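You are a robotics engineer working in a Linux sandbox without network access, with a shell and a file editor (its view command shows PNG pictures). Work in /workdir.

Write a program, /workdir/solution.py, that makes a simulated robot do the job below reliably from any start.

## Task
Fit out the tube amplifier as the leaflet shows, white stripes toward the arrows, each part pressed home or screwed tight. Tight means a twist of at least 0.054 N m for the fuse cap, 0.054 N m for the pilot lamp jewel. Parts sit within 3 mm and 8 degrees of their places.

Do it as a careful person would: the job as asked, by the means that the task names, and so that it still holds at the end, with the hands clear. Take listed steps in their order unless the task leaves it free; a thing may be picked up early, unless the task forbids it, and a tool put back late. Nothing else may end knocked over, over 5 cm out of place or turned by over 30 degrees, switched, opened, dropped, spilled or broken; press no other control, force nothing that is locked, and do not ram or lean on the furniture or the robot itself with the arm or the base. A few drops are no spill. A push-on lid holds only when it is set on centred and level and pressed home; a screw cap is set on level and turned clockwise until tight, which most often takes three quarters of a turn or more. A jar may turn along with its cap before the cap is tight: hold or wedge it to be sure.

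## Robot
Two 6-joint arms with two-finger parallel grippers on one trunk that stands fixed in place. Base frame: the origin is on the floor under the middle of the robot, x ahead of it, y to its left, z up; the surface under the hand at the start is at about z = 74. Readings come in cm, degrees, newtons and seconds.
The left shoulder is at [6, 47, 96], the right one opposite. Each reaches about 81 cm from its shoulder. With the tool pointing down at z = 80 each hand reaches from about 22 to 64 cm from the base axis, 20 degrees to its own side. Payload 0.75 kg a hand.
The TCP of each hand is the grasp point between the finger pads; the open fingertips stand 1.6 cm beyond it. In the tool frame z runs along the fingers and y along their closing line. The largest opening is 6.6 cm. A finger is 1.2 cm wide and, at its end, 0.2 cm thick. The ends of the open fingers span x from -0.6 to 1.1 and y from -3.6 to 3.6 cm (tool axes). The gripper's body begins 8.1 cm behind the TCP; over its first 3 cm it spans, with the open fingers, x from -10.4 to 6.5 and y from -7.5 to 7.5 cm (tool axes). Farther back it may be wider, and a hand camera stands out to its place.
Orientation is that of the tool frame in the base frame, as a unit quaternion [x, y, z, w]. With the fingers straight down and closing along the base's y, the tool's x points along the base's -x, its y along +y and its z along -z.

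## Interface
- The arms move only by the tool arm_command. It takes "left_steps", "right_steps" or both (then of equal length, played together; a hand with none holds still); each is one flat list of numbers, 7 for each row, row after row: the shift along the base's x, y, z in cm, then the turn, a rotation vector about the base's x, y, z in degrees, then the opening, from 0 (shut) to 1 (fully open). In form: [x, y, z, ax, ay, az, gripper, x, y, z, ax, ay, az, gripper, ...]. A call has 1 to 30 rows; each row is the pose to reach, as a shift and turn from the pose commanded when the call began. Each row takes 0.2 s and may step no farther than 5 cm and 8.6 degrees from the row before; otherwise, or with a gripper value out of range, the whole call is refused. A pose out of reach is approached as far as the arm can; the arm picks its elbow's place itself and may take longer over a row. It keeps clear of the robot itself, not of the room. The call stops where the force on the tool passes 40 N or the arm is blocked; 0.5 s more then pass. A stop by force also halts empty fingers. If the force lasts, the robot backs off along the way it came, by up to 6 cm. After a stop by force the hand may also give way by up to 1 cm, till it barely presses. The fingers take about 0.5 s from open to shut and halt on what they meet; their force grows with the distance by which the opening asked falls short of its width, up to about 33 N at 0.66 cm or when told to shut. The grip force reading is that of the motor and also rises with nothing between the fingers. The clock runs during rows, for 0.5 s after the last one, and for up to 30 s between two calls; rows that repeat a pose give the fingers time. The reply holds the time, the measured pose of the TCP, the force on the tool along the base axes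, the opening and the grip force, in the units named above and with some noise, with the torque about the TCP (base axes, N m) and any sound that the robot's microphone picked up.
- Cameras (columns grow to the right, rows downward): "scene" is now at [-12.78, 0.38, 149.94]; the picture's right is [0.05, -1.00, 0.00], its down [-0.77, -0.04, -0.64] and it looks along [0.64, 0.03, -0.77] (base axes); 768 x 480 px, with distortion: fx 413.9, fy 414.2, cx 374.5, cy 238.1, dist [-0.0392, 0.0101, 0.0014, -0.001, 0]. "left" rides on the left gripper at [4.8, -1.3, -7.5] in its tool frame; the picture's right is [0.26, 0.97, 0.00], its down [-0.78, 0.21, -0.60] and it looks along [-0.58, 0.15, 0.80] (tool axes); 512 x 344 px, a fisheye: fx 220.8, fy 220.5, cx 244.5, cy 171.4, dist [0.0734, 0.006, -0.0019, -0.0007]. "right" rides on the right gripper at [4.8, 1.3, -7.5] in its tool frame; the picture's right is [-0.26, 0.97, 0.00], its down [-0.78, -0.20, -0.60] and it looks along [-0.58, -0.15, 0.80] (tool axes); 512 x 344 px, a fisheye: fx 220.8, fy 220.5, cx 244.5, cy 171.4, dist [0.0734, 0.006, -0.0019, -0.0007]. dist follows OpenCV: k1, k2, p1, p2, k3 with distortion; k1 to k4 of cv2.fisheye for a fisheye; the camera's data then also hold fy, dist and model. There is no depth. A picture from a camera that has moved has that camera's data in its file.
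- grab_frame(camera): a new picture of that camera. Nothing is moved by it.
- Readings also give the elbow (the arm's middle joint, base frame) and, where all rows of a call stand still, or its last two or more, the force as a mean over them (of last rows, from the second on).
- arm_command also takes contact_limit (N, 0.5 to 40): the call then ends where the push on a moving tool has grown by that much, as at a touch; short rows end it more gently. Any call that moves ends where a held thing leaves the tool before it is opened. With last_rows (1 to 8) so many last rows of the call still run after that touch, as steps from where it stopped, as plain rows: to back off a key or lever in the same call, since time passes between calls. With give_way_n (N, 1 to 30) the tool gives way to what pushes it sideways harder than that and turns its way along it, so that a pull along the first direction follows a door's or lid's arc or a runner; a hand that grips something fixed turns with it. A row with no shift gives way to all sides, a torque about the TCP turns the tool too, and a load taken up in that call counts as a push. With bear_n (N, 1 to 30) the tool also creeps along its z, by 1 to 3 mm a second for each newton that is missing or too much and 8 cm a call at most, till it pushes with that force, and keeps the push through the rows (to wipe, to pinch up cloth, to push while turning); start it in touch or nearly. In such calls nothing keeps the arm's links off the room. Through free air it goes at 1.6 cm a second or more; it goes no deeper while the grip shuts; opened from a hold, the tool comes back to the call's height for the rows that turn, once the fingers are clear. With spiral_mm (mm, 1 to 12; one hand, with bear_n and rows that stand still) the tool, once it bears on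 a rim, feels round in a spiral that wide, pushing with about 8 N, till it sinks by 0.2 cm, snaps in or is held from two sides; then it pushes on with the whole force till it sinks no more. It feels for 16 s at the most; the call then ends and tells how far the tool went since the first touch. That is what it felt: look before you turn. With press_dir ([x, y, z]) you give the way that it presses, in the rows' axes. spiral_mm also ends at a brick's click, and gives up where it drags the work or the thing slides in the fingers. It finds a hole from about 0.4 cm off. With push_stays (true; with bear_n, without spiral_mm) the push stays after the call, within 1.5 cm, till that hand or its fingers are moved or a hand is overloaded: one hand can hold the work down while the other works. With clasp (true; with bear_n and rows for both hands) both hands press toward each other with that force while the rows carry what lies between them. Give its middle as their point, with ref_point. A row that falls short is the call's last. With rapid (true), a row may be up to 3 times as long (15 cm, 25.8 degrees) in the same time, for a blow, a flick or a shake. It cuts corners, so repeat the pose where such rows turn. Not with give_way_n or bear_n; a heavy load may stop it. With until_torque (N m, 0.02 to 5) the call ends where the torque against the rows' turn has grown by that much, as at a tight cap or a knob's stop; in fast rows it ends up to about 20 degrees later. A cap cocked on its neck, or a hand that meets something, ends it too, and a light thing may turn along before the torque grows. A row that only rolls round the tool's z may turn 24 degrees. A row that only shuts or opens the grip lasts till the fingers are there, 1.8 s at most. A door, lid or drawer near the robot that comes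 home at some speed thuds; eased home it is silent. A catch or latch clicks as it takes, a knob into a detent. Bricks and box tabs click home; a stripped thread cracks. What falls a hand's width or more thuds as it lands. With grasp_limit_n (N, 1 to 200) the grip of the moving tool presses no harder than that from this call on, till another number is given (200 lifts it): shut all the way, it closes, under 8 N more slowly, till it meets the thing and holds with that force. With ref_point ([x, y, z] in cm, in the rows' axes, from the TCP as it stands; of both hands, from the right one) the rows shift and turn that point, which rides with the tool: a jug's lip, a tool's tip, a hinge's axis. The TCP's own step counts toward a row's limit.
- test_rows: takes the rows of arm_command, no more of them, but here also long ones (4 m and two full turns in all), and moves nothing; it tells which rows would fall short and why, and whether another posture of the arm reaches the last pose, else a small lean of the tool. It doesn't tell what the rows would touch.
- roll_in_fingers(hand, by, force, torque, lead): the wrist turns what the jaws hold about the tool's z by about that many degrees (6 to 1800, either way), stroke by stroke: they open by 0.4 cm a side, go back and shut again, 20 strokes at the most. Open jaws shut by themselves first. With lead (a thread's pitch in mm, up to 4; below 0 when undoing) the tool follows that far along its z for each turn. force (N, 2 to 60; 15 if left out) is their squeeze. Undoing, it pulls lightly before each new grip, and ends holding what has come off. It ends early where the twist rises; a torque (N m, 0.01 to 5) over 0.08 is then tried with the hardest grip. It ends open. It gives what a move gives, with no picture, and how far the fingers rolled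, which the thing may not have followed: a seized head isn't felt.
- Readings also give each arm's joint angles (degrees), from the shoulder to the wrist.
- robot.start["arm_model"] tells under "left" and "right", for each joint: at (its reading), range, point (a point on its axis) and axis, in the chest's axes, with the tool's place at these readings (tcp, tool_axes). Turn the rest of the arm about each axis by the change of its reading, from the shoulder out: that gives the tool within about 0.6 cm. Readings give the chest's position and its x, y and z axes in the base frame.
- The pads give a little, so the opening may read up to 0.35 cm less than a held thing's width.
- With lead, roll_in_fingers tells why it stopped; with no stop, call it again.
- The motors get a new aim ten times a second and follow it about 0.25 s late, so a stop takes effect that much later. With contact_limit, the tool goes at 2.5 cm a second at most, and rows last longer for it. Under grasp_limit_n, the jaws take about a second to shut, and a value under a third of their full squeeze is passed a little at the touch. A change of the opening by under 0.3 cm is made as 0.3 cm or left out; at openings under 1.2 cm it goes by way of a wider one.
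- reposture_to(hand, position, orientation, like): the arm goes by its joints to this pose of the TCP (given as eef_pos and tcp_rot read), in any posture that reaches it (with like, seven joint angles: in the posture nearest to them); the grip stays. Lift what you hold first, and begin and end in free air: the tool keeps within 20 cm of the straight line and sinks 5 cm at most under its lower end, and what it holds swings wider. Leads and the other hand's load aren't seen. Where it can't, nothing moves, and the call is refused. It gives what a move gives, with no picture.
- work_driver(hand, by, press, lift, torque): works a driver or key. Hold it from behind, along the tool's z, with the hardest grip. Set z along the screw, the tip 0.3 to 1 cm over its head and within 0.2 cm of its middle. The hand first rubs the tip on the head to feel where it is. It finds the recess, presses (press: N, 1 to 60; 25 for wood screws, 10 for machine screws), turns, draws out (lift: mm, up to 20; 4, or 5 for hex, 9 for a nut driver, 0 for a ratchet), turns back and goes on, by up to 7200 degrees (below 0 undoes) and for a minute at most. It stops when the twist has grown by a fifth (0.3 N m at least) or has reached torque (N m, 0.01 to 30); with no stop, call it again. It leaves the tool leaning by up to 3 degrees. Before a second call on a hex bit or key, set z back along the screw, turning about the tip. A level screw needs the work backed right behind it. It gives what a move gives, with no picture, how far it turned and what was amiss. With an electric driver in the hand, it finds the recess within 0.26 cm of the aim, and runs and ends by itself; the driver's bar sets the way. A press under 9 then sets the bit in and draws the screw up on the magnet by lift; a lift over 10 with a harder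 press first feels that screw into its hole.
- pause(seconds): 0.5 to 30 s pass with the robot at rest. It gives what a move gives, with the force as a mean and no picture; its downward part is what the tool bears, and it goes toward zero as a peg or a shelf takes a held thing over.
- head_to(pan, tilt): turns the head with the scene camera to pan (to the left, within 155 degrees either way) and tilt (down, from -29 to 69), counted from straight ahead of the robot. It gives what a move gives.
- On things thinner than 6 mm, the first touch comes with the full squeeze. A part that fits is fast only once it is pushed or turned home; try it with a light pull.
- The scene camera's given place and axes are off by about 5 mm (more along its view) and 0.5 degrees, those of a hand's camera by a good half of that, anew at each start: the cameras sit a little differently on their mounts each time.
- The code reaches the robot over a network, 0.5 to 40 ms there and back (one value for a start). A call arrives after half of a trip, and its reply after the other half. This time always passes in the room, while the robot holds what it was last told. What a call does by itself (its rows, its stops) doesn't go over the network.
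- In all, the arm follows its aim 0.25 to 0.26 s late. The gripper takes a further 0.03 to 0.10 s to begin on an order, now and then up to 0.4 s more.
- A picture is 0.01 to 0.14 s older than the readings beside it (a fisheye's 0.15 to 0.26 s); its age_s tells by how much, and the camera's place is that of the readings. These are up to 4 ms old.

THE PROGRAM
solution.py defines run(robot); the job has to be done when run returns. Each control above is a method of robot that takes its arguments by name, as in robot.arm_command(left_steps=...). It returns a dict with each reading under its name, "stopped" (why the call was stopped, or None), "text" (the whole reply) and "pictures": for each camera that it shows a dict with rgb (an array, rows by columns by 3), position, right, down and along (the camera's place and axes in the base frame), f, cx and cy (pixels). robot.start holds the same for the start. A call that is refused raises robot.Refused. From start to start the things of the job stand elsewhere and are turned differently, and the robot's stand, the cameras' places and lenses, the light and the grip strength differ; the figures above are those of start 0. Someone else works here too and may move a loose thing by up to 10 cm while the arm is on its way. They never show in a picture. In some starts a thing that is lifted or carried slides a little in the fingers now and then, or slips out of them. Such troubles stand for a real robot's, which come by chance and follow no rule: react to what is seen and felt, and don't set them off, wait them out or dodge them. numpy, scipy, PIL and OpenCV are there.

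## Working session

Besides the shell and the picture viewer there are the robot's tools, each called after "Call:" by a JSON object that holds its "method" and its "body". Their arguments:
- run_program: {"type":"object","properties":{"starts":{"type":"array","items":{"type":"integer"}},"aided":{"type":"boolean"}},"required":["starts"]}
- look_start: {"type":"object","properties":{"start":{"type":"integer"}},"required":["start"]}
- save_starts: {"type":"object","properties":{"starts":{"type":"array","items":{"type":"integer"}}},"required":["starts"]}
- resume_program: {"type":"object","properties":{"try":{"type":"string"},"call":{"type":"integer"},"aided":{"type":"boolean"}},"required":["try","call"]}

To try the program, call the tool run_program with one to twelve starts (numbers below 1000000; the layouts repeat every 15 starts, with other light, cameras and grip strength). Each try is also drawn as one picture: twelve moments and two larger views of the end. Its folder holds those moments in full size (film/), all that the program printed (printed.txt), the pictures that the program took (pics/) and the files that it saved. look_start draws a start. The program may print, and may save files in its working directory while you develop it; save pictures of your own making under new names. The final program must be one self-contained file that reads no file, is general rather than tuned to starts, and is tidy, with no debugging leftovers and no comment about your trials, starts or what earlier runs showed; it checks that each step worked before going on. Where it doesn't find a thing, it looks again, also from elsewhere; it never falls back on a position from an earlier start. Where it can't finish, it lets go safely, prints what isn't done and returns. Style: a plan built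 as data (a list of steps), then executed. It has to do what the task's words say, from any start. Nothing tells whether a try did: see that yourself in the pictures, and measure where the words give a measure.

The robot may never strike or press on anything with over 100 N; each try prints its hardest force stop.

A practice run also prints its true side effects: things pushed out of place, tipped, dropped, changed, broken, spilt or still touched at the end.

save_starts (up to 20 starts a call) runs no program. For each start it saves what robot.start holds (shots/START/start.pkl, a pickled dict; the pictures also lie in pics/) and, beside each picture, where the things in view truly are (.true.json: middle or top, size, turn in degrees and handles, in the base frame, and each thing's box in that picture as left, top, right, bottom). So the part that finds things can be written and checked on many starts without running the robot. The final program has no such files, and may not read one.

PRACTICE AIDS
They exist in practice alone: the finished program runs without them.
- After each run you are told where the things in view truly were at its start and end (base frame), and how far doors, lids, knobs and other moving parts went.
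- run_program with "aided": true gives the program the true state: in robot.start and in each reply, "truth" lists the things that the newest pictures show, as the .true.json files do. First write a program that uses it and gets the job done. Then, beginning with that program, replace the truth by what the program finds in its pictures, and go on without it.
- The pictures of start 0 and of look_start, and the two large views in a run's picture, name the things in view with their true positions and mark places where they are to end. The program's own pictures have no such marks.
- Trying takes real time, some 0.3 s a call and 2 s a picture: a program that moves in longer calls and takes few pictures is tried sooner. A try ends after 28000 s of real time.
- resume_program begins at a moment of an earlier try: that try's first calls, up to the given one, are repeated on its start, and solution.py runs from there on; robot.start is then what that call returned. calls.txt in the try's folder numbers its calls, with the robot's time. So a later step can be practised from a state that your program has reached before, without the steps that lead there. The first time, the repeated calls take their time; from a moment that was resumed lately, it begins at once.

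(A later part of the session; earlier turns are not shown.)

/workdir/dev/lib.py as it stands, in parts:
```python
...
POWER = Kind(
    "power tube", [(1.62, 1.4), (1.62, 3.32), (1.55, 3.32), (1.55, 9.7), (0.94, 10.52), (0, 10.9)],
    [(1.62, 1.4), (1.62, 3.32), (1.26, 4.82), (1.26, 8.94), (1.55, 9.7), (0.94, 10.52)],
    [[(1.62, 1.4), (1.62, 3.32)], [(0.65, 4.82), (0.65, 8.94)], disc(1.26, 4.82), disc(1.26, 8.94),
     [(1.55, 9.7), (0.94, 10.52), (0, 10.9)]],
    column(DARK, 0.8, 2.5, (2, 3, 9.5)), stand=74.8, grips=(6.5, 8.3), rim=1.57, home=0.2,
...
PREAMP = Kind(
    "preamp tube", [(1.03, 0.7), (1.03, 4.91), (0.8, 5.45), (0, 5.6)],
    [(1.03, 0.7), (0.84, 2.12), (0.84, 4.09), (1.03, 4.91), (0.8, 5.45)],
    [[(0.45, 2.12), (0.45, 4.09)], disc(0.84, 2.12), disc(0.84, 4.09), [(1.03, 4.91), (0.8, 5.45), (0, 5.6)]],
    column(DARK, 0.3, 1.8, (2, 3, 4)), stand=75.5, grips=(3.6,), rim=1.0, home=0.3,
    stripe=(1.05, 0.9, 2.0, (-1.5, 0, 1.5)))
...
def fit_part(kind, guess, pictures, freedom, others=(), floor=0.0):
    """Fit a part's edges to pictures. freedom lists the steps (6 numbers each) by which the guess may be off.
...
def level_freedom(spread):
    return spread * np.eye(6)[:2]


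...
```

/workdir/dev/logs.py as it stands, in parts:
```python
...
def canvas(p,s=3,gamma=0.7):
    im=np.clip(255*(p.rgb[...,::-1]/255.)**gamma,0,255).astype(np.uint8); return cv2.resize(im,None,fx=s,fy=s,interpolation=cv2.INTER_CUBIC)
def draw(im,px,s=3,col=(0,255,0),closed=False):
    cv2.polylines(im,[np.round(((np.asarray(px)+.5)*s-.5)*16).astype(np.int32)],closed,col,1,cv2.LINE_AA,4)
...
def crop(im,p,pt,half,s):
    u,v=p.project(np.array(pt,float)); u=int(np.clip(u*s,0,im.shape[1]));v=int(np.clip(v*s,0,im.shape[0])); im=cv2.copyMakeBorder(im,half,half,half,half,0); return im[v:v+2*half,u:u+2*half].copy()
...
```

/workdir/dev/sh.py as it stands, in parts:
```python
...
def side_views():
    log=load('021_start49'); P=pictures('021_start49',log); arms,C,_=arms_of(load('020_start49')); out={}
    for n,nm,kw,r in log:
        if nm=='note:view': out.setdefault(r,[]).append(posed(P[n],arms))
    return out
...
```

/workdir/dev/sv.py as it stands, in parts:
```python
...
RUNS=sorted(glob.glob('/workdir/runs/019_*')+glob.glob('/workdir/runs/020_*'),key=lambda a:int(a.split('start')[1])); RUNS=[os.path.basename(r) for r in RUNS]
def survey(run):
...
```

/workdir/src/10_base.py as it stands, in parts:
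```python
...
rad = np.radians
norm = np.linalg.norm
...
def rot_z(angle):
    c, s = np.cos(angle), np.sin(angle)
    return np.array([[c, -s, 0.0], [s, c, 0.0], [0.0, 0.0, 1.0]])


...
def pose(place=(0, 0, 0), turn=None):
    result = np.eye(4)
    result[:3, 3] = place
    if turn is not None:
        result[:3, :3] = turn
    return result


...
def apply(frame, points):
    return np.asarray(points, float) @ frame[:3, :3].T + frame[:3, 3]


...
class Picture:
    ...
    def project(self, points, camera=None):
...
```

```bash
cd /workdir && cat src/30_arm.py src/40_room.py
```

```text
# ---------------------------------------------------------------- the arms

SHOULDERS = {"left": np.array([6.0, 47.0, 96.0]), "right": np.array([6.0, -47.0, 96.0])}
UPPER_ARM, FOREARM, HAND = np.array([6.0, 0.0, 30.0]), 30.0, 20.0
FULL_OPENING = 6.6
JOINT_LOW = rad([-170, -100, 22, -170, -100, -170])
JOINT_HIGH = rad([170, 68, 170, 170, 120, 170])
JITTER_ONWARD = rad([0.04, 0.08, 0.15, 0.14, 0.14, 0.2])
JITTER_BACK = rad([0.06, 0.25, 0.27, 0.18, 0.18, 0.25])
STIFFNESS = np.array([180.0, 265.0, 330.0, 50.0, 95.0, 20.0])
ERROR_SPREAD = np.r_[rad([1.5, 1, 1, 3, 3, 4]), [0.15] * 3, rad([0.3, 0.3]), [0.45] * 3, rad([0.3] * 3)]
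VIEW_NOISE = np.r_[[0.04] * 3, rad([0.08, 0.12, 0.08])]


def forward(joints):
    """The tool's pose from the shoulder, for waist, shoulder, elbow, roll, pitch and tool roll."""
    upper = rot_z(joints[0]) @ rot_y(joints[1])
    fore = upper @ rot_y(joints[2])
    turn = fore @ rot_z(joints[3]) @ rot_y(joints[4]) @ rot_z(joints[5])
    return pose(upper @ UPPER_ARM + FOREARM * fore[:, 2] + HAND * turn[:, 2], turn)


def backward(tool):
    """The joints for a tool pose from the shoulder, elbow up and wrist bent down; None out of reach."""
    wrist = tool[:3, 3] - HAND * tool[:3, 2]
    span, upper = norm(wrist), norm(UPPER_ARM)
    if not 8 < span < upper + FOREARM:
        return None
    crook = np.arctan2(UPPER_ARM[0], UPPER_ARM[2])
    bend = np.arccos((span ** 2 - upper ** 2 - FOREARM ** 2) / (2 * upper * FOREARM))
    waist = np.arctan2(wrist[1], wrist[0])
    shoulder = (np.arccos(wrist[2] / span) - crook
                - np.arctan2(FOREARM * np.sin(bend), upper + FOREARM * np.cos(bend)))
    rest = (rot_z(waist) @ rot_y(shoulder + bend + crook)).T @ tool[:3, :3]
    return np.array([waist, shoulder, bend + crook, np.arctan2(rest[1, 2], rest[0, 2]),
                     np.arccos(np.clip(rest[2, 2], -1, 1)), np.arctan2(rest[2, 1], -rest[2, 0])])


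def lead(joints, way):
    """How far the aims have to lead joints that move this way (+1, -1, or 0 to rest): sag and friction."""
    upper = rot_y(joints[1])
    fore = upper @ rot_y(joints[2])
    on_elbow = 0.65 * fore[0, 2] + 0.25 * (fore @ rot_z(joints[3]) @ rot_y(joints[4]))[0, 2]
    on_shoulder = on_elbow + (upper @ UPPER_ARM)[0] / FOREARM
    sag = np.array([0, 0.03 + 1.07 * on_shoulder, 0.73 * on_elbow - 0.13, 0, 0.07, 0])
    friction = np.array([0.13, 0.38 + 0.59 * on_shoulder, 0.25 + 0.25 * on_elbow, 0.13, 0.19, 0.15])
    return rad(way * friction - sag)


class Arm:
    """One arm. Its poses are true ones: the readings corrected by what the calibration found.

    errors holds the joints' offsets, the shoulder's shift and tilt, and the camera's shift and turn.
    aim holds the joints that are commanded, way the direction in which each was driven last.
    """

    def __init__(self, robot, side):
        self.robot, self.side = robot, side
        self.sign = 1 if side == "left" else -1
        self.errors = np.zeros(len(ERROR_SPREAD))
        self.sounds = []
        self.take(robot.start)
        self.aim, self.way, self.grip = self.joints.copy(), np.zeros(6), FULL_OPENING
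        self.mount = inverse(self.read_pose) @ Picture(robot.start["pictures"][side]).pose

    def take(self, reply):
        """Keep this arm's readings from a reply."""
        self.reply = reply
        self.read_pose = pose(reply[self.side + "_eef_pos"],
                              Rotation.from_quat(reply[self.side + "_tcp_rot"]).as_matrix())
        self.joints = backward(pose(-SHOULDERS[self.side]) @ self.read_pose)
        if self.joints is None:
            self.joints = rad(np.delete(reply[self.side + "_joint angles"], 2))
            self.joints[[0, 3, 5]] *= -self.sign
        self.opening = reply[self.side + "_opening"]
        self.force = np.array(reply[self.side + "_wrist_force"])
        self.sounds += re.findall(r"heard: (.*)", reply["text"])

    def shoulder(self, errors):
        return pose(SHOULDERS[self.side] + errors[6:9], rot_vec([*errors[9:11], 0]))

    def tool_at(self, joints, errors=None):
        errors = self.errors if errors is None else errors
        return self.shoulder(errors) @ forward(joints + errors[:6])

    def camera_in_tool(self, errors=None):
        return nudged(self.mount, (self.errors if errors is None else errors)[11:])

    @property
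    def tool(self):
        return self.tool_at(self.joints)

    def joints_for(self, tool):
        """The joint readings at which the tool has this pose; None where it can't."""
        joints = backward(inverse(self.shoulder(self.errors)) @ tool)
        if joints is None:
            return None
        joints -= self.errors[:6]
        return joints if np.all((joints > JOINT_LOW) & (joints < JOINT_HIGH)) else None

    def effect(self, point):
        """How a point that rides with the tool shifts and turns with each joint."""
        here = self.tool @ pose(point)
        return np.array([difference(self.tool_at(self.joints + 1e-4 * axis) @ pose(point), here) / 1e-4
                         for axis in np.eye(6)]).T

    def look(self):
        """A new picture of the hand's camera, posed by the arm's model."""
        picture = Picture(self.robot.grab_frame(camera=self.side)["pictures"][self.side])
        picture.joints, picture.tool, picture.opening = self.joints, self.tool, self.opening
        picture.pose = picture.tool @ self.camera_in_tool()
        picture.hands = [(picture.tool, picture.opening)]
        return picture

    def swing_to(self, joints):
        """Go by the joints through free air. This also pins down which pose is commanded."""
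        self.aim, self.way = joints + lead(joints, 0), np.zeros(6)
        tool, like = forward(self.aim), np.degrees(self.aim)
        like[[0, 3, 5]] *= -self.sign
        self.take(self.robot.reposture_to(
            hand=self.side, position=(tool[:3, 3] + SHOULDERS[self.side]).tolist(),
            orientation=Rotation.from_matrix(tool[:3, :3]).as_quat().tolist(), like=np.insert(like, 2, 0).tolist()))

    def send(self, aims, rest=0, grip=None, pace=4.5, **options):
        """Drive through a list of joint aims, then rest for so many rows; False if that is cut short."""
        if grip is not None:
            self.grip = grip
        rows = []
        for start, aim in zip([self.aim, *aims], aims):
            for count in itertools.count(1):
                between = np.linspace(start, aim, count + 1)
                steps = np.array([difference(forward(b), forward(a)) for a, b in zip(between, between[1:])])
                if norm(steps[:, :3], axis=1).max() < pace and norm(steps[:, 3:], axis=1).max() < rad(8):
                    break
            rows += list(between[1:])
        rows += rows[-1:] * rest
        for first in range(0, len(rows), 30):
            origin, numbers = forward(self.aim), []
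            for self.aim in rows[first:first + 30]:
                step = difference(forward(self.aim), origin)
                numbers += [*step[:3], *np.degrees(step[3:]), np.clip(self.grip / FULL_OPENING, 0, 1)]
            self.take(self.robot.arm_command(**{self.side + "_steps": [float(v) for v in numbers]}, **options))
            if self.reply["stopped"]:
                self.aim, self.way = self.joints.copy(), np.zeros(6)
                return False
        return True

    def set_grip(self, opening, **options):
        return self.send([self.aim], 3, opening, **options)

    def relax(self):
        """Command the pose that the arm is in, so that it neither pushes nor creeps."""
        self.way = np.zeros(6)
        return self.send([self.joints + lead(self.joints, 0)], 1, pace=1.5)

    def line_to(self, *tools, pace=3.0, rest=1, grip=None):
        """Move the tool in straight lines through these poses, by about pace cm a row."""
        path, last = [], self.tool
        for tool in tools:
            step = difference(tool, last)
            count = int(max(norm(step[:3]) / pace, norm(step[3:]) / rad(min(6.5, 6 * pace)))) + 1
            path += [self.joints_for(nudged(last, step * (i + 1) / count)) for i in range(count)]
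            last = tool
        if path[-1] is None:
            raise Trouble(f"the {self.side} arm can't reach there")
        path = [self.joints] + [joints for joints in path if joints is not None]
        aims = []
        for before, joints in zip(path, path[1:]):
            self.way = np.clip((joints - before) / rad(0.03), -1, 1)
            if not aims and pace < 1.5:
                aims += [before + lead(before, 0.8 * self.way)] * 2
            aims.append(joints + lead(joints, self.way))
        return self.send(aims, rest, grip)

    def step_toward(self, tool, point, across, height):
        """One step that puts a point of the tool in place while as few joints as can be have to break loose."""
        weights = 1 / np.r_[across, across, height, rad([1.2] * 3)]
        wanted = difference(tool @ pose(point), self.tool @ pose(point)) * weights
        effect = self.effect(point) * weights[:, None]
        best = (np.inf, None)
        for chosen in itertools.product((False, True), repeat=6):
            chosen, change = np.array(chosen), np.zeros(6)
            if chosen.any():
                part = effect[:, chosen]
                change[chosen] = np.linalg.solve(part.T @ part + np.eye(chosen.sum()) / rad(3) ** 2, part.T @ wanted)
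                jitter = norm(effect, axis=0) * np.where(change * self.way > 0, JITTER_ONWARD, JITTER_BACK)
                cost = np.sum((effect @ change - wanted) ** 2) + 0.7 * np.sum(jitter[chosen] ** 2)
                best = min(best, (cost, change), key=lambda entry: entry[0])
        change = best[1]
        onward, way = change * self.way >= 0, np.where(change == 0, self.way, np.sign(change))
        onward &= (change == 0) | (abs(self.way) == 1)
        self.way = way
        return self.send([np.where(onward, self.aim, self.joints + lead(self.joints, way)) + change], 2)

    def settle(self, tool, point, across=0.07, height=0.35, tries=6):
        """Creep up on a tool pose till a point that rides with the tool is within the tolerances."""
        for attempt in range(tries):
            off = apply(self.tool, point) - apply(tool, point)
            if (norm(off[:2]) < across * (1 + 0.15 * attempt) and abs(off[2]) < height
                    and norm(difference(self.tool, tool)[3:]) < rad(1.8)):
                break
            self.step_toward(tool, point, across, height)

    def height_over(self, tool, point):
        return apply(self.tool, point)[2] - apply(tool, point)[2]

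    def lower(self, tool, point, free, step=0.35):
        """Lower a point along the plumb line to its place, or till it is stopped; tells how high it is left.

        It is steered closely only while it is more than free over its place; below, what it meets may guide it.
        """
        stalls = 0
        height = self.height_over(tool, point)
        while height > 0.1 and stalls < 2:
            drop = min(step, height)
            aside = apply(self.tool, point) - apply(raised(tool, height), point)
            aside *= min(1.0, 0.2 / (norm(aside) + 1e-9)) if height < free else 0.0
            if not self.step_toward(pose(aside) @ raised(tool, height - drop), point, 0.06, 0.1):
                stalls = 2
            before, height = height, self.height_over(tool, point)
            stalls = stalls + 1 if before - height < 0.3 * drop else 0
        return height

    def press(self, tool, point, force, enough=-9.0, step=5.0):
        """Push straight down, ever harder up to force (N) or till the point is only enough over its place."""
        upright, start = self.tool, self.height_over(tool, point)
        weights = 1 / np.r_[[0.05] * 3, rad([0.5] * 3)]
        effect = self.effect(point)
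        follow = np.linalg.solve((effect.T * weights ** 2) @ effect + np.eye(6) / rad(4) ** 2, effect.T * weights ** 2)
        strain = -0.01 * effect[2] / STIFFNESS
        trim, heights = lead(self.joints, np.sign(np.round(-follow[:, 2], 3))), [start]
        for newtons in np.arange(step, force + 0.1, step):
            change = follow @ difference(raised(upright, heights[-1] - start) @ pose(point), self.tool @ pose(point))
            trim += 0.6 * change * [1, 0, 0, 1, 1, 0]
            moved = self.send([self.joints + change + trim + newtons * strain], 2, pace=0.6)
            heights.append(self.height_over(tool, point))
            if not moved or heights[-1] < enough:
                break
        self.relax()
        return heights


def calibrate(views, chassis):
    """Fit the arms' errors and the chassis pose to views of the chassis: (arm, joints, fix) each."""
    arms = list(dict.fromkeys(view[0] for view in views))
    size = len(ERROR_SPREAD)
    weights = [np.linalg.cholesky(np.linalg.inv(np.linalg.inv(fix.information) + np.diag(VIEW_NOISE ** 2))).T
               for _, _, fix in views]

    def unpack(values):
        errors = {arm: values[3 + i * size:3 + (i + 1) * size] * ERROR_SPREAD for i, arm in enumerate(arms)}
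        return errors, nudged(chassis, [values[0], values[1], 0, 0, 0, rad(1.5) * values[2]])

    def misfit(values):
        errors, frame = unpack(values)
        mounts = {arm: arm.camera_in_tool(errors[arm]) for arm in arms}
        return np.concatenate([values] + [
            weight @ difference(inverse(frame) @ arm.tool_at(joints, errors[arm]) @ mounts[arm], fix.camera)
            for weight, (arm, joints, fix) in zip(weights, views)])

    start = np.concatenate([np.zeros(3)] + [arm.errors / ERROR_SPREAD for arm in arms])
    errors, frame = unpack(least_squares(misfit, start, loss="soft_l1", f_scale=2.5, ftol=1e-4).x)
    for arm in arms:
        arm.errors = errors[arm]
    return frame


# ---------------------------------------------------------------- what the hands must keep clear of

def box_points(low, high, step):
    """Points on the faces of a box."""
    grid = np.stack(np.meshgrid(*[np.linspace(a, b, int((b - a) / step) + 2) for a, b in zip(low, high)]), -1)
    grid = grid.reshape(-1, 3)
    return grid[np.any(np.isclose(grid, low) | np.isclose(grid, high), axis=1)]


def finger_surface():
    """Points on the finger on the +y side, with the fingers shut."""
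    table, points = np.array(FINGER_SECTIONS)[::-1], []
    for z in (1.6, 1.1, 0.5, -0.2, -1, -1.9, -2.8, -3.8, -4.8, -5.7, -6.6):
        x0, x1, y0, y1 = (np.interp(z, table[:, 0], column) for column in table[:, 1:].T)
        points += [(x, y, z) for x in np.linspace(x0, x1, int((x1 - x0) / 0.9) + 2) for y in (y0, y1)]
    return np.array(points)


FINGER = finger_surface()
HAND_BODY = np.vstack([box_points((-2.3, -7.7, -10), (2.3, 7.7, -7.4), 1.5),
                       box_points((2.3, -2.8, -10.5), (6.6, 2.8, -6.8), 1.5),
                       box_points((-12, -2.6, -14), (-5.5, 2.6, -9.0), 1.8),
                       box_points((-4, -4.5, -23), (4, 4.5, -10), 2.7)])


def hand_points(opening):
    finger = FINGER + [0, opening / 2, 0]
    return np.vstack([finger, finger * [1, -1, 1], HAND_BODY])


def outside(across, above):
    return np.where((across > 0) & (above > 0), np.hypot(across, above), np.maximum(across, above))


class Room:
    """The obstacles: upright posts (x, y, radius, top) and blocks (frame, half sizes, top)."""

    def __init__(self, posts, blocks):
        self.posts, self.blocks = np.array(posts, float).reshape(-1, 4), blocks

    def gaps(self, points):
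        """How far each point is from the nearest obstacle."""
        gaps = points[:, 2] - TABLE_Z
        low, high = points.min(axis=0) - 5, points.max(axis=0) + 5
        posts = self.posts[np.all((self.posts[:, :2] > low[:2]) & (self.posts[:, :2] < high[:2]), axis=1)
                           & (self.posts[:, 3] > low[2])]
        if len(posts):
            across = np.hypot(points[:, :1] - posts[:, 0], points[:, 1:2] - posts[:, 1]) - posts[:, 2]
            gaps = np.minimum(gaps, outside(across, points[:, 2:] - posts[:, 3]).min(axis=1))
        for frame, half, top in self.blocks:
            local = abs((points[:, :2] - frame[:2, 3]) @ frame[:2, :2]) - half
            gaps = np.minimum(gaps, outside(outside(*local.T), points[:, 2] - top))
        return gaps
```

```bash
cd /workdir && for f in aid harness e13 e12 e11 e14 logs sv state st t2; do echo "## $f"; cat dev/$f.py; done
```

```text
## aid
PAD=np.array([0.3,0,1.0])
def true_thing(robot,name,near=None):
    c=[t for t in (robot.truth or []) if name in t['name']]
    if near is not None: c.sort(key=lambda t:norm(np.array(t['centre'])[:len(near)]-near))
    return c[0] if c else None
def tell(robot,name,near,tag=''):
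    t=true_thing(robot,name,near); print('   TRUTH',tag,t and {k:t[k] for k in('centre','yaw','tilt','foot_top_z')})
    return t
def calib(robot,sides=('left','right')):
    arms={s:Arm(robot,s) for s in SHOULDERS}
    t=true_thing(robot,'chassis'); C=pose([*t['centre'][:2],PLATE_Z],rot_z(rad(t['yaw'])))
    for a in arms.values(): a.swing_to(a.joints_for(tool_pose([28,a.sign*36,104],0)))
    views=[]
    for a in [arms[s] for s in sides]:
        s=a.sign; a.line_to(tool_pose([42,s*22,98],0,rad(15)))
        for (x,y,z),hd,ln in [((-10,-6,14),20,10),((-8,-7,11),55,5),((-4,-9,11),45,35),((-13,-6,12),-10,30),((-16,-4,12),30,-10),((-15,-6,10),75,20),((-8,-9,9),10,10),((-12,-8,15),35,40)]:
            T=tool_pose(apply(C,[s*x,y,z]),-s*rad(hd),rad(ln))
            while a.joints_for(T) is None: T[:2,3]+=(SHOULDERS[a.side]-T[:3,3])[:2]*0.02
            a.line_to(T,rest=2); p=a.look()
            f=fix_on_chassis(p,inverse(C)@p.pose,1.0,rad(3),2.5)
            if f: views.append((a,p.joints,f)); C=calibrate(views,C)
        a.line_to(tool_pose([42,s*22,98],0,rad(15)),tool_pose([28,s*36,104],0))
    if len(sides)==1:
        a=arms[sides[0]]; sh=SHOULDERS[a.side]; u=C[:2,3]-sh[:2]; v=np.array(t['centre'][:2])-sh[:2]
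        w=np.arctan2(v[1],v[0])-np.arctan2(u[1],u[0]); a.errors[0]+=w; C=pose(sh)@pose(turn=rot_z(w))@pose(-sh)@C
        r=np.array(t['centre'][:2])-C[:2,3]; a.errors[6:8]+=r; C[:2,3]+=r; print('gauge',np.degrees(w),r)
    print(C[:3,3],np.degrees(yaw_of(C)),len(views))
    return arms,C
def grip_pose(point,heading,lean):
    return tool_pose(point,heading,lean)@pose(-PAD)
def save_state(robot,arms,C,**more):
    robot.note('state',({s:(a.errors,a.mount,a.aim,a.way,a.grip) for s,a in arms.items()},C,more)); print('state at',robot.n)
def show(a,T,pt,tag):
    print(tag,'off',apply(a.tool,pt)-apply(T,pt),'rot',np.degrees(difference(a.tool,T)[3:]),'e',np.degrees(a.joints-a.aim),'F',a.force,'op',a.opening,a.reply[a.side+'_finger_force'],extras(a.reply))

def restore(robot):
    import pickle,base64
    st,C,more=(pickle.loads(base64.b64decode(STATE))+({},))[:3]; arms={}
    for s in st:
        a=arms[s]=Arm.__new__(Arm); a.robot=robot; a.side=s; a.sign=1 if s=='left' else -1
        a.errors,a.mount,a.aim,a.way,a.grip=(tuple(st[s])+(6.6,))[:5]; a.sounds=[]; a.take(robot.start)
    return arms,C,more

def tr(t): return t and ' '.join('%s %s'%(k,t[k]) for k in('centre','yaw','tilt','foot_top_z'))
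def a_pick(robot,a,name,near,heading,lean,zg,opening,grip=0,**kw):
    G=grip_pose([*near,zg],heading,lean); a.line_to(raised(G,14),grip=opening); a.line_to(raised(G,6)); a.look()
    t=true_thing(robot,name,near)
    if t is None or norm(np.array(t['centre'][:2])-near)>6: print([(t['name'],t['centre']) for t in robot.truth])
    print('PICK',t['name'],t['size'],tr(t)); xy=np.array(t['centre'][:2])+[.15,0]
    G=grip_pose([*xy,zg],heading,lean); a.line_to(raised(G,3),pace=1.5); a.line_to(raised(G,1.2),pace=.7); a.settle(raised(G,1),PAD); h=a.lower(G,PAD,0,0.5); a.settle(G,PAD); a.look()
    a.set_grip(grip,**kw); a.set_grip(grip); show(a,G,PAD,' closed')
    held=inverse(a.tool)@pose([*xy,t['foot_top_z'][0]])
    a.line_to(raised(a.tool,3),pace=0.7); a.look(); print('  lifted',tr(true_thing(robot,name,xy)),apply(a.tool@held,[0,0,0]))
    a.line_to(raised(G,14)); return held,t
def a_place(robot,a,name,held,t,spot,yaw,zc,force,enough=-9,off=(0,0),opening=None,depth=2.0):
    """spot xy, zc: height of foot at first contact"""
    T=pose([*spot[:2],zc],rot_z(yaw))@inverse(held); pt=held[:3,3]
    a.line_to(raised(T,9),raised(T,2.5)); a.line_to(raised(T,1.3),pace=.5,rest=2); a.settle(raised(T,1.1),pt); a.look()
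    u=true_thing(robot,name,spot[:2]); print('  hover',tr(u),'model',apply(a.tool,pt),'spot',spot)
    if u and norm(np.array(u['centre'][:2])-spot[:2])<1:
        d=np.array(u['centre'][:2])+[.15,0]-apply(a.tool,pt)[:2]; T=nudged(T,[*(off-d),0,0,0,0]); a.settle(raised(T,1.0),pt)
    T=raised(T,-depth); h=a.lower(T,pt,depth+0.3); a.look(); show(a,T,pt,'  lowered'); print('   ',tr(true_thing(robot,name,spot[:2])))
    if force:
        n=robot.n; hs=a.press(T,pt,force,enough); a.look(); print('  press',np.array(hs)-depth); show(a,T,pt,'  pressed'); print('   ',tr(true_thing(robot,name,spot[:2])))
    if opening:
        a.set_grip(opening); a.line_to(raised(a.tool,4),pace=1); a.look(); print('  END',tr(true_thing(robot,name,spot[:2]))); a.line_to(raised(a.tool,8))
    return T
## harness


# ---- development harness
import pickle as _pickle, traceback as _tb, time as _time, zlib as _zlib
np.set_printoptions(precision=2,suppress=True,linewidth=200)
class _Rec:
    def __init__(s,r):
        s._r=r; s.start=r.start; s.Refused=r.Refused; s.n=0; s.truth=r.start.get('truth'); s.f=open('log.pkl','wb'); s._put('start',{},r.start)
    def _put(s,name,kw,rep):
        rep=dict(rep); rep['pictures']={c:{**p,'rgb':None} for c,p in rep.get('pictures',{}).items()}
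        _pickle.dump((s.n,name,kw,rep),s.f); s.f.flush()
    def note(s,name,obj): _pickle.dump((s.n,'note:'+name,None,obj),s.f); s.f.flush()
    def __getattr__(s,name):
        def f(**kw):
            s.n+=1; rep=getattr(s._r,name)(**kw); s._put(name,kw,rep)
            if name!='grab_frame' and extras(rep).replace('stops so far','').count(':')>int('stops so far' in rep['text']) and 'truth' not in extras(rep): print('   [%d]'%s.n,extras(rep)[:300])
            if 'truth' in rep: s.truth=rep['truth']
            return rep
        return f
    def __reduce__(s): return (int,())
def extras(rep):
    std=('eef_pos','tcp_rot','wrist_force','moment','opening','finger_force','joint angles','elbow','chest','head pan','clock','joints allow','mean force')
    return ' | '.join(l for l in rep['text'].split('\n') if not any(k in l.split(':')[0] for k in std))
_run=run
def run(robot):
    r=_Rec(robot); t=_time.time()
    try: _run(r)
    except Exception: _tb.print_exc(file=__import__('sys').stdout)
    print('real time %.0f, cpu %.0f, calls %d'%(_time.time()-t,_time.process_time(),r.n))
## e13
def run(robot):
    arms={s:Arm(robot,s) for s in SHOULDERS}
    for a in arms.values(): a.swing_to(a.joints_for(tool_pose([25,a.sign*50,105],0)))
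    robot.head_to(pan=0,tilt=48)
    sc=Picture(robot.grab_frame(camera='scene')['pictures']['scene']); C=find_chassis(sc); print(C[:3,3],np.degrees(yaw_of(C)))
    views=[]
    for a in arms.values():
        s=a.sign; a.line_to(tool_pose([42,s*24,99],0,rad(15)))
        for (x,y,z),hd,ln in [((-10,-6,15),20,10),((-8,-7,12),55,5),((-4,-9,11),45,35),((-13,-6,12),-10,30),((-16,-4,12),30,-10),((-15,-6,11),75,20),((-8,-9,9),10,10),((-12,-8,15),35,40)]:
            T=tool_pose(apply(C,[s*x,y,z]),-s*rad(hd),rad(ln))
            while a.joints_for(T) is None: T[:2,3]+=(SHOULDERS[a.side]-T[:3,3])[:2]*0.02
            a.line_to(T,rest=2); p=a.look()
            f=fix_on_chassis(p,inverse(C)@p.pose,1.0,rad(3),3.5 if sum(v[0] is a for v in views)==0 else 2)
            if f: views.append((a,p.joints,f)); C=calibrate(views,C)
            else: print('no fix',a.side,x,y,z)
        for (x,y,z),hd,ln in [((50,34,92),-10,10),((44,42,90),-20,30),((42,26,90),15,30),((36,34,92),0,-10),((34,20,90),-20,0)]:
            a.line_to(tool_pose([x,s*y,z],s*rad(hd),rad(ln)),rest=2); a.look()
        a.line_to(tool_pose([25,s*50,105],0))
    print(C[:3,3],np.degrees(yaw_of(C)),len(views))
    robot.grab_frame(camera='scene')
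    save_state(robot,arms,C)
## e12
def run(robot):
    arms,C,_=restore(robot); L=arms['left']; R=arms['right']
    for a,xy,zt,spot,zc,depth,hd in ((R,[47.15,-27.02],76.1,FUSE_HOLDER,83.0,2.6,35),(L,[39.6,40.5],75.9,LAMP,81.0,1.5,-30)):
        o=[0.1,0,0]; G=tool_pose([*xy,zt],rad(hd*.5))@pose(-np.array(o)); pt=np.array([0.1,0,zt-74])
        a.line_to(raised(G,14),grip=4.0); a.line_to(raised(G,4)); a.look()
        a.line_to(raised(G,1.2),pace=.7); a.settle(raised(G,1),pt); a.lower(G,pt,0,0.5); a.settle(G,pt,height=.12); a.look()
        a.set_grip(0); a.set_grip(0); show(a,G,pt,' closed')
        held=inverse(a.tool)@pose([*xy,74]); pt=held[:3,3]
        a.line_to(raised(a.tool,3),pace=0.7); a.look(); a.line_to(raised(G,20))
        s=apply(C,spot); T=tool_pose([s[0],s[1],zc+pt[2]],rad(hd))@pose([-pt[0],-pt[1],0])
        a.line_to(raised(T,9),raised(T,2.5)); a.line_to(raised(T,1.3),pace=.5,rest=2); a.settle(raised(T,1.0),pt); a.look()
        T=raised(T,-depth); h=a.lower(T,pt,0); a.look(); show(a,T,pt,'  lowered'); print(apply(a.tool,pt))
        hs=a.press(T,pt,10); print(np.array(hs)); a.look(); save_state(robot,arms,C,T=T,pt=pt)
        for k in range(2):
            rep=robot.roll_in_fingers(hand=a.side,by=540,force=15,torque=0.08,lead=1.0); a.take(rep); print(rep['text']); print(apply(a.tool,pt)); a.look()
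        a.aim=a.joints.copy(); a.grip=4; a.set_grip(4); a.line_to(raised(a.tool,4),pace=1); a.look(); a.line_to(raised(a.tool,8)); a.line_to(tool_pose([28,a.sign*36,104],0))
## e11
def run(robot):
    rng=np.random.default_rng(int(robot.start['left_eef_pos'][0]*100))
    arms={s:Arm(robot,s) for s in SHOULDERS}
    for a in arms.values():
        T=tool_pose([28,a.sign*36,104],0); q=backward(pose(-SHOULDERS[a.side])@T)
        like=np.degrees(q); like[[0,3,5]]*=-a.sign
        a.take(robot.reposture_to(hand=a.side,position=list(T[:3,3]),orientation=list(Rotation.from_matrix(T[:3,:3]).as_quat()),like=[float(v) for v in np.insert(like,2,0)]))
        a.aim=q; print(a.reply['clock'],np.degrees(a.joints-q),a.reply[a.side+'_joint angles'],like)
    def go(a,q,rest,step=None):
        n=int(np.max(abs(q-a.aim))/rad(step or 3))+1
        while True:
            b=np.linspace(a.aim,q,n+1); st=np.array([difference(forward(y),forward(x)) for x,y in zip(b,b[1:])])
            if norm(st[:,:3],axis=1).max()<4.5 and norm(st[:,3:],axis=1).max()<rad(8): break
            n+=1
        a.send(list(b[1:])+[q]*rest)
    for a in arms.values():
        for i in range(14 if a.sign>0 else 7):
            while True:
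                r=rng.uniform(33,74); w=rad(rng.uniform(18,30)) if a.sign>0 else rad(rng.uniform(15,50)); z=rng.uniform(82,94) if a.sign>0 else rng.uniform(93,97)
                if a.sign<0: r=min(r,62 if w>rad(25) else 52)
                T=tool_pose([r*np.cos(w),r*np.sin(w),z-96],w+rad(rng.uniform(-35,35)),rad(rng.uniform(0,50))); q=backward(T)
                if q is not None and q[4]>rad(25) and q[2]>rad(42) and abs(q[3])<rad(50): break
            go(a,q,0,5)
            for k in range(4):
                d=rng.choice([-1,1],6) if k%2==0 else -d
                q0=a.joints.copy(); go(a,q+d*rad([1,2.2,1.6,1.5,1.5,2]),2,0.8)
                robot.note('band',(a.side,a.joints,a.aim,d,a.joints-q0))
        go(a,backward(pose(-SHOULDERS[a.side])@tool_pose([28,a.sign*36,104],0)),0,5)
## e14
TH={'power':[(66,39),(64.2,32.8),(62.4,26.7),(60.3,40.7)],'rect':[(59.6,-35.6)],'cap':[(58.8,-28.9),(60.3,-41.8)],'pre':[(58.5,34.5),(56.7,28.4),(51.3,30)],
 'shield':[(39.7,23.9),(34.6,15.3),(32.2,26.9)],'knob':[(29.2,-13.6),(38.7,-25.6),(41.5,-33)],'fcap':[(47.15,-27)],'jewel':[(39.6,40.5)],'fuse':[(53.6,-32.9)]}
SZ={'power':(1.7,85.7),'rect':(2.2,87.2),'cap':(1.8,83.7),'pre':(1.1,81.1),'shield':(1.4,80.3),'knob':(1.6,76.1),'fcap':(1,76.4),'jewel':(1,76),'fuse':(.3,77.6)}
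def views(arms,C):
    posts=[(*p,*SZ[k]) for k in TH for p in TH[k]]
    room=Room(posts,[(C,(18.5,12),81.8),(C@pose([0,8.5,0]),(18,3),86.4),(pose([57,33,0]),(10,11),76.2),(pose([56,-35,0]),(6,10),76.2),(pose([55,-67,0]),(18,20),86),(pose([80,0,0]),(8,40),105)])
    out=[]
    for k,i,zc in (('pre',2,78),('power',3,80),('jewel',0,75),('shield',0,77),('rect',0,81),('cap',0,80),('fuse',0,77),('fcap',0,75),('knob',1,75)):
        xy=np.array(TH[k][i]); a=arms['left' if xy[1]>0 else 'right']; d=xy-SHOULDERS[a.side][:2]; w=np.arctan2(d[1],d[0])
        for elev in (8,25,50):
            best=None
            for hd in rad(np.arange(-60,61,10)):
              for e in (0,5,10,15):
                for dist in (10.5,12,14,16):
                  for ex in (0,10):
                    el=rad(elev+e); lean=rad(57-elev-e-ex)
                    T=tool_pose([0,0,0],w+hd,lean); cam=np.r_[xy,zc]-dist*np.array([np.cos(w+hd)*np.cos(el),np.sin(w+hd)*np.cos(el),-np.sin(el)])
                    T[:3,3]=cam-T[:3,:3]@[4.8,0,-7.5]; q=a.joints_for(T); c=e+dist*1.5+abs(hd)*4+ex*.1
                    if q is None or q[4]<rad(18) or abs(q[3])>rad(75) or (best and c>best[0]): continue
                    if min(room.gaps(apply(raised(T,h),hand_points(6.6))).min() for h in (0,2,4,7))>1.3 and a.joints_for(raised(T,97-T[2,3])) is not None: best=(c,T,elev+e,dist,np.degrees(hd))
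            if best: out.append((k,a,best[1])); print(k,best[2:])
    return out
def run(robot):
    arms,C,_=restore(robot); last=None
    for k,a,T in views(arms,C):
        if last is not None and last is not a: last.line_to(tool_pose([25,last.sign*50,105],0))
        last=a; a.swing_to(a.joints_for(raised(T,97-T[2,3]))); a.line_to(T,pace=2,rest=2); a.look(); robot.note('view',k); a.line_to(raised(T,97-T[2,3]))
## logs
import sys,pickle,glob,os; sys.path.insert(0,'/workdir/dev')
from lib import *; from mont import mont
np.set_printoptions(precision=2,suppress=True,linewidth=220)
def load(run):
    f=open(f'/workdir/runs/{run}/log.pkl','rb'); out=[]
    while True:
        try: out.append(pickle.load(f))
        except EOFError: return out
def picfiles(run,cam):
    return sorted(glob.glob(f'/workdir/runs/{run}/pics/*_{cam}.png'),key=lambda a:int(os.path.basename(a).split('_')[0]))
def pictures(run,log=None):
    """call number -> Picture"""
    log=log or load(run); out={}; fs={c:picfiles(run,c) for c in ('left','right','scene')}; k={c:0 for c in fs}
    if not log[0][3]['pictures']:
        for c in fs: k[c]=len(fs[c])-sum(c in r.get('pictures',{}) for n,nm,kw,r in log if not nm.startswith('note'))
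    for n,name,kw,rep in log:
        if name.startswith('note'): continue
        if 'left_eef_pos' in rep: last=rep
        for c,p in rep.get('pictures',{}).items():
            if k[c]>=len(fs[c]): continue
            out[(n,c) if name=='start' else n]=(c,p,fs[c][k[c]],last); k[c]+=1
    return out
def getpic(e):
    c,p,f=e[:3]; P=Picture({**p,'rgb':cv2.imread(f)[...,::-1]}); P.cam=c; P.file=f; return P
def readpose(rep,h): return pose(rep[h+'_eef_pos'],Rotation.from_quat(rep[h+'_tcp_rot']).as_matrix())
class FakeRobot:
    def __init__(s,start): s.start=start
def arms_of(log,n=None):
    st=[r for k,nm,kw,r in log if nm=='note:state' and (n is None or k<=n)][-1]; arms={}
    for s in st[0]:
        a=arms[s]=Arm.__new__(Arm); a.side=s; a.sign=1 if s=='left' else -1
        a.errors,a.mount,a.aim,a.way=st[0][s][:4]; a.sounds=[]; a.take(log[0][3])
    return (arms,)+tuple(st[1:])
def posed(e,arms):
    p=getpic(e); a=arms[p.cam]; a.take(e[3]); p.joints=a.joints; p.opening=a.opening; p.tool=a.tool_at(p.joints); p.pose=p.tool@a.camera_in_tool(); p.hands=[(p.tool,p.opening)]; return p
def canvas(p,s=3,gamma=0.7):
    im=np.clip(255*(p.rgb[...,::-1]/255.)**gamma,0,255).astype(np.uint8); return cv2.resize(im,None,fx=s,fy=s,interpolation=cv2.INTER_CUBIC)
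def draw(im,px,s=3,col=(0,255,0),closed=False):
    cv2.polylines(im,[np.round(((np.asarray(px)+.5)*s-.5)*16).astype(np.int32)],closed,col,1,cv2.LINE_AA,4)
def ring(r,z,n=40):
    a=np.linspace(0,2*np.pi,n); return np.c_[r*np.cos(a),r*np.sin(a),z+0*a]
def truth_at(log,n):
    return [r for k,nm,kw,r in log if k<=n and not nm.startswith('note') and 'truth' in r][-1]['truth']

def crop(im,p,pt,half,s):
    u,v=p.project(np.array(pt,float)); u=int(np.clip(u*s,0,im.shape[1]));v=int(np.clip(v*s,0,im.shape[0])); im=cv2.copyMakeBorder(im,half,half,half,half,0); return im[v:v+2*half,u:u+2*half].copy()
def overlay(p,kind,F,s=5,half=200,gamma=0.75,both=False):
    im=canvas(p,s,gamma); raw=im.copy(); pcs=apply(F,edges_of(kind,apply(inverse(F),p.pose[:3,3])))
    hid=np.zeros(len(pcs),bool)
    for t,o in p.hands: hid|=behind_fingers(p,pcs,t,o).any(axis=1)
    for c,h in zip(pcs,hid): draw(im,p.project(c[1:3]),s,(0,0,255) if h else (0,255,0))
    c=apply(F,[0,0,kind.height/2])
    return np.hstack([crop(raw,p,c,half,s),crop(im,p,c,half,s)]) if both else crop(im,p,c,half,s)
## sv
from logs import *
RUNS=sorted(glob.glob('/workdir/runs/019_*')+glob.glob('/workdir/runs/020_*'),key=lambda a:int(a.split('start')[1])); RUNS=[os.path.basename(r) for r in RUNS]
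def survey(run):
    log=load(run); P=pictures(run,log); arms,C,_=arms_of(log)
    ks=[k for k in P if not isinstance(k,tuple)]
    sc=getpic(P[ks[-1]]); f=fix_on_chassis(sc,inverse(C)@sc.pose,0.5,rad(0.6),2.0)
    if f: sc.pose=C@f.camera
    else: print('no scene fix',run)
    hand={s:[posed(P[k],arms) for k in ks if P[k][0]==s] for s in arms}
    truth=[]
    for n,nm,kw,r in log:
        if not nm.startswith('note') and 'truth' in r:
            for t in r['truth']:
                if not any(u['name']==t['name'] and norm(np.array(u['centre'])-t['centre'])<1 for u in truth): truth.append(t)
    return sc,hand,C,truth,arms
## state
import sys,pickle,base64; sys.path.insert(0,'/workdir/dev')
from logs import load
o=[r for n,nm,k,r in load(sys.argv[1]) if nm=='note:state' and n==int(sys.argv[2])][-1]
open('/workdir/dev/st.py','w').write('STATE=%r\n'%base64.b64encode(pickle.dumps(o)))
## st
STATE=b'gASV/gQAAAAAAAB9lCiMBGxlZnSUKIwWbnVtcHkuX2NvcmUubXVsdGlhcnJheZSMDF9yZWNvbnN0cnVjdJSTlIwFbnVtcHmUjAduZGFycmF5lJOUSwCFlEMBYpSHlFKUKEsBSxGFlGgFjAVkdHlwZZSTlIwCZjiUiYiHlFKUKEsDjAE8lE5OTkr/////Sv////9LAHSUYolDiMuqr+nLA5u/WoyO/Jx9gj8IMl+pjpWMvzG0TRewGK8/t2/jfjlCkL8LV5OiAqCWP5SK0+4EMX2/JevOE1Abxr/YbI7TrNSzv1DVKsF3l3Q/Yvu+5KDqbL88tNco9PzNP3tfYQF+bN4/5RuwgMHw1b94tOpkpx1iv3hgB+3hWXC/iXSAh3/1Kr+UdJRiaARoB0sAhZRoCYeUUpQoSwFLBEsEhpRoEYlDgB8S/5vubNA/4BBfJTDW6L/+mW2uQW7iv4Ql1ZwMfRNAzjnrHZvt7j9M7YAZqGvKP0MP+jHnhcM/EG1I/h0z9b8niiKgm3xAPylVT6TkEOO/LWUCaTCz6T/QJVOkndsdwAAAAAAAAAAAAAAAAAAAAAAAAAAAAAAAAAAAAAAAAPA/lHSUYmgEaAdLAIWUaAmHlFKUKEsBSwaFlGgRiUMwLYLVQ2qoxT/EfFt/b2/ivymSBUbj5QBA9kxfJpjusL9HevJh06j5P+qYZWPQSsI/lHSUYmgEaAdLAIWUaAmHlFKUKEsBSwaFlGgRiUMwAAAAAAAA8D8AAAAAAADwvwAAAAAAAPC//v8k5sXAlT8AAAAAAADwPwAAAAAAAPA/lHSUYkdAGmZmZmZmZnSUjAVyaWdodJQoaARoB0sAhZRoCYeUUpQoSwFLEYWUaBGJQ4jB06CodxRxP5g/VW+egUo/OzXh/X+YeT9+2oDNp/Sev9CSV7JeYYa/shNwwuTUuD9bx3JQ/999P7pxsMztHsY/7fXSQQZKor9XH26q0glwv81rPJtgBXe/idFNqcZp3D8OWtMKBWTPv1URubRVepu/Uq+1IN3hbb+c9wRUL0hLv3N2fhzgZkc/lHSUYmgEaAdLAIWUaAmHlFKUKEsBSwRLBIaUaBGJQ4AfHFWpaW7Qv+xuG8mEyei/MMTF9PN+4r/sBCobxX8TQJ8nXZdn7e4/qBTTsQU/yr9RYmuxycbDv7SQzGJ+KvY/JOvOOUMHUz/n3cIDMSXjv+npon4TpOk/sEH3BQnSHcAAAAAAAAAAAAAAAAAAAAAAAAAAAAAAAAAAAAAAAADwP5R0lGJoBGgHSwCFlGgJh5RSlChLAUsGhZRoEYlDMC9PDLthksa/U8A220wg4r8XM1gJoMEAQJOhVzl7nJ8/8Uylin+M+T/AFZiyVz/Rv5R0lGJoBGgHSwCFlGgJh5RSlChLAUsGhZRoEYlDMAAAAAAAAPC/AAAAAAAA8L8AAAAAAADwvwAAAAAAAPC/AAAAAAAA8D8AAAAAAADwv5R0lGJHQBpm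ZmZmZmZ0lHVoBGgHSwCFlGgJh5RSlChLAUsESwSGlGgRiUOAYQl5gy6Vjz/bgCeeBv/vPwAAAAAAAAAAPDvqm4r5SEDcgCeeBv/vv14JeYMulY8/AAAAAAAAAAAOWzIhdc0HwAAAAAAAAAAAAAAAAAAAAAAAAAAAAADwP2ZmZmZm5lNAAAAAAAAAAAAAAAAAAAAAAAAAAAAAAAAAAAAAAAAA8D+UdJRifZSHlC4='
## t2
from sv import *
from sh import side_views
from types import SimpleNamespace as NS
N={POWER:'power',RECTIFIER:'rectif',CAPACITOR:'capac',PREAMP:'preamp'}
res={k:[] for k in N}; cover={k:[] for k in N}
for r in RUNS:
    sc,hand,C,truth,arms=survey(r); c=[t for t in truth if 'chassis' in t['name']][0]
    parts=[NS(kind=k,frame=pose([*(t['centre'][:2]+.7*(C[:2,3]-c['centre'][:2])),k.stand]),yaw=t['yaw']) for k in N for t in truth if N[k] in t['name']]
    for pt in parts:
        ps=hand['left' if pt.frame[1,3]>10 else 'right'][-5:]; n=0
        if r.endswith('49'): ps=ps+[p for v in side_views().values() for p in v]
        for p in ps:
            if norm(p.pose[:3,3]-pt.frame[:3,3])>32: continue
            oth=[o for o in parts if o is not pt]
            F,s,cov=fit_part(pt.kind,pt.frame,[p],level_freedom(.4),oth)
            if s<.3: continue
            a,sd,st=find_stripe(pt.kind,F,p,oth); e=np.degrees(wrap(a-rad(pt.yaw)))
            if st>0: res[pt.kind].append((e,np.degrees(sd),st,s,norm(F[:2,3]-pt.frame[:2,3])))
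            n+=st>.15 and abs(e)<10
        cover[pt.kind].append(n)
for k in N:
    a=np.array(res[k]); good=abs(a[:,0])<10
    print(k.name,len(a),'good',good.sum(),'err mean %.1f sd %.1f norm %.2f'%(a[good,0].mean(),a[good,0].std(),(a[good,0]/a[good,1]).std()),'strength good',np.percentile(a[good,2],[0,5,25,50]),'bad',np.sort(a[~good,2])[-8:],'fit',np.percentile(a[:,3],[5,50]),'uncovered',sum(np.array(cover[k])==0),'of',len(cover[k]))
```

View /workdir/start0/pics/000_scene.png

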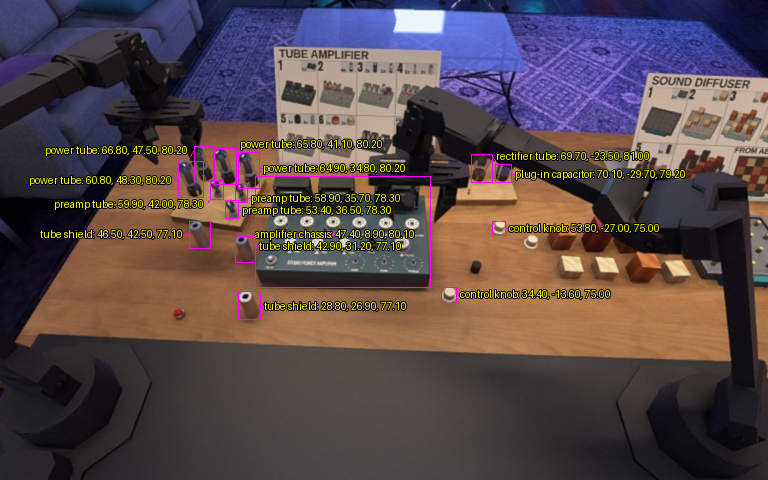

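```bash
cd /workdir && cat dev/sh.py dev/mont.py && cat > dev/t3.py <<'E'
from sv import *
from types import SimpleNamespace as NS
from sh import side_views
# unrolled preamp bands from the closest views
rows=[]
for r in RUNS:
    sc,hand,C,truth,arms=survey(r); c=[t for t in truth if 'chassis' in t['name']][0]
    parts=[NS(kind=k,frame=pose([*(t['centre'][:2]+.7*(C[:2,3]-c['centre'][:2])),k.stand]),yaw=t['yaw']) for k,n in ((POWER,'power'),(PREAMP,'preamp')) for t in truth if n in t['name']]
    for pt in parts:
        if pt.kind is not PREAMP: continue
        ps=hand['left'][-5:]
        if r.endswith('49'): ps=ps+[p for v in side_views().values() for p in v]
        for p in ps:
            d=norm(p.pose[:3,3]-pt.frame[:3,3])
            if d>22: continue
            F,s,cov=fit_part(PREAMP,pt.frame,[p],level_freedom(.4),[o for o in parts if o is not pt])
            if s<.3: continue
            im=canvas(p,8,.8); S=apply(pose(F[:3,3],rot_z(rad(pt.yaw))),[[0,-1.05,.2],[0,-1.05,.5]]); draw(im,p.project(S),8)
            rows.append((d,r,crop(im,p,apply(F,[0,0,2]),140,8)))
rows.sort(key=lambda e:e[0]); print([(round(d),r[-2:]) for d,r,_ in rows])
ims=[e[2] for e in rows[:20]]
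cv2.imwrite('v/a.png',np.vstack([np.hstack(ims[i:i+5]) for i in range(0,len(ims)-4,5)]))
E
python3 dev/t3.py
```

```text
from logs import *
exec(open('e14.py').read().split('def views')[0])
IDX=dict(pre=2,power=3,jewel=0,shield=0,rect=0,cap=0,fuse=0,fcap=0,knob=1)
def side_views():
    log=load('021_start49'); P=pictures('021_start49',log); arms,C,_=arms_of(load('020_start49')); out={}
    for n,nm,kw,r in log:
        if nm=='note:view': out.setdefault(r,[]).append(posed(P[n],arms))
    return out
def elevation(p,xy,z0,z1,half,s,gamma=.65):
    d=np.array(xy)-p.pose[:2,3]; d/=norm(d); u=np.array([d[1],-d[0],0])
    a,z=np.meshgrid(np.arange(-half,half,1/s),np.arange(z1,z0,-1/s)); pts=np.r_[xy,0]+a[...,None]*u+z[...,None]*UP
    im=np.clip(255*(p.read(p.project(pts),p.rgb)[...,::-1]/255)**gamma,0,255).astype(np.uint8).copy()
    for zz in np.arange(np.ceil(z0),z1): y=int((z1-zz)*s); cv2.line(im,(0,y),(14,y),(0,255,0),1); cv2.line(im,(im.shape[1]-14,y),(im.shape[1],y),(0,255,0),1); cv2.putText(im,'%d'%zz,(0,y-2),0,.4,(0,255,0))
    for aa in np.arange(-2,3): x=int((aa+half)*s); cv2.line(im,(x,0),(x,12),(0,255,0),1)
    return im
import cv2,numpy as np
def mont(ims,cols,out,scale=1,labels=None):
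    ims=[cv2.resize(i,None,fx=scale,fy=scale,interpolation=cv2.INTER_CUBIC) if scale!=1 else i.copy() for i in ims]
    h=max(i.shape[0] for i in ims); w=max(i.shape[1] for i in ims)
    rows=(len(ims)+cols-1)//cols
    o=np.zeros((rows*h,cols*w,3),np.uint8)
    for k,i in enumerate(ims):
        if i.ndim==2: i=cv2.cvtColor(i,cv2.COLOR_GRAY2BGR)
        o[k//cols*h:k//cols*h+i.shape[0],k%cols*w:k%cols*w+i.shape[1]]=i
        if labels: cv2.putText(o,str(labels[k]),(k%cols*w+3,k//cols*h+14),0,0.45,(0,255,255),1,cv2.LINE_AA)
    cv2.imwrite(out,o)Traceback (most recent call last):
  File "/workdir/dev/t3.py", line 3, in <module>
    from sh import side_views
  File "/workdir/dev/sh.py", line 2, in <module>
    exec(open('e14.py').read().split('def views')[0])
         ~~~~^^^^^^^^^^
FileNotFoundError: [Errno 2] No such file or directory: 'e14.py'
```

```bash
cd /workdir && sed -i "s#open('e14.py')#open('/workdir/dev/e14.py')#" dev/sh.py && python3 dev/t3.py
```

```text
[(14, '49'), (15, '49'), (15, '49'), (16, '49'), (16, '49'), (17, '49'), (18, '49'), (18, '49'), (18, '49'), (19, '49'), (19, '49'), (19, '49'), (20, '49'), (20, '49'), (20, '49'), (20, '49'), (21, '49')]
```

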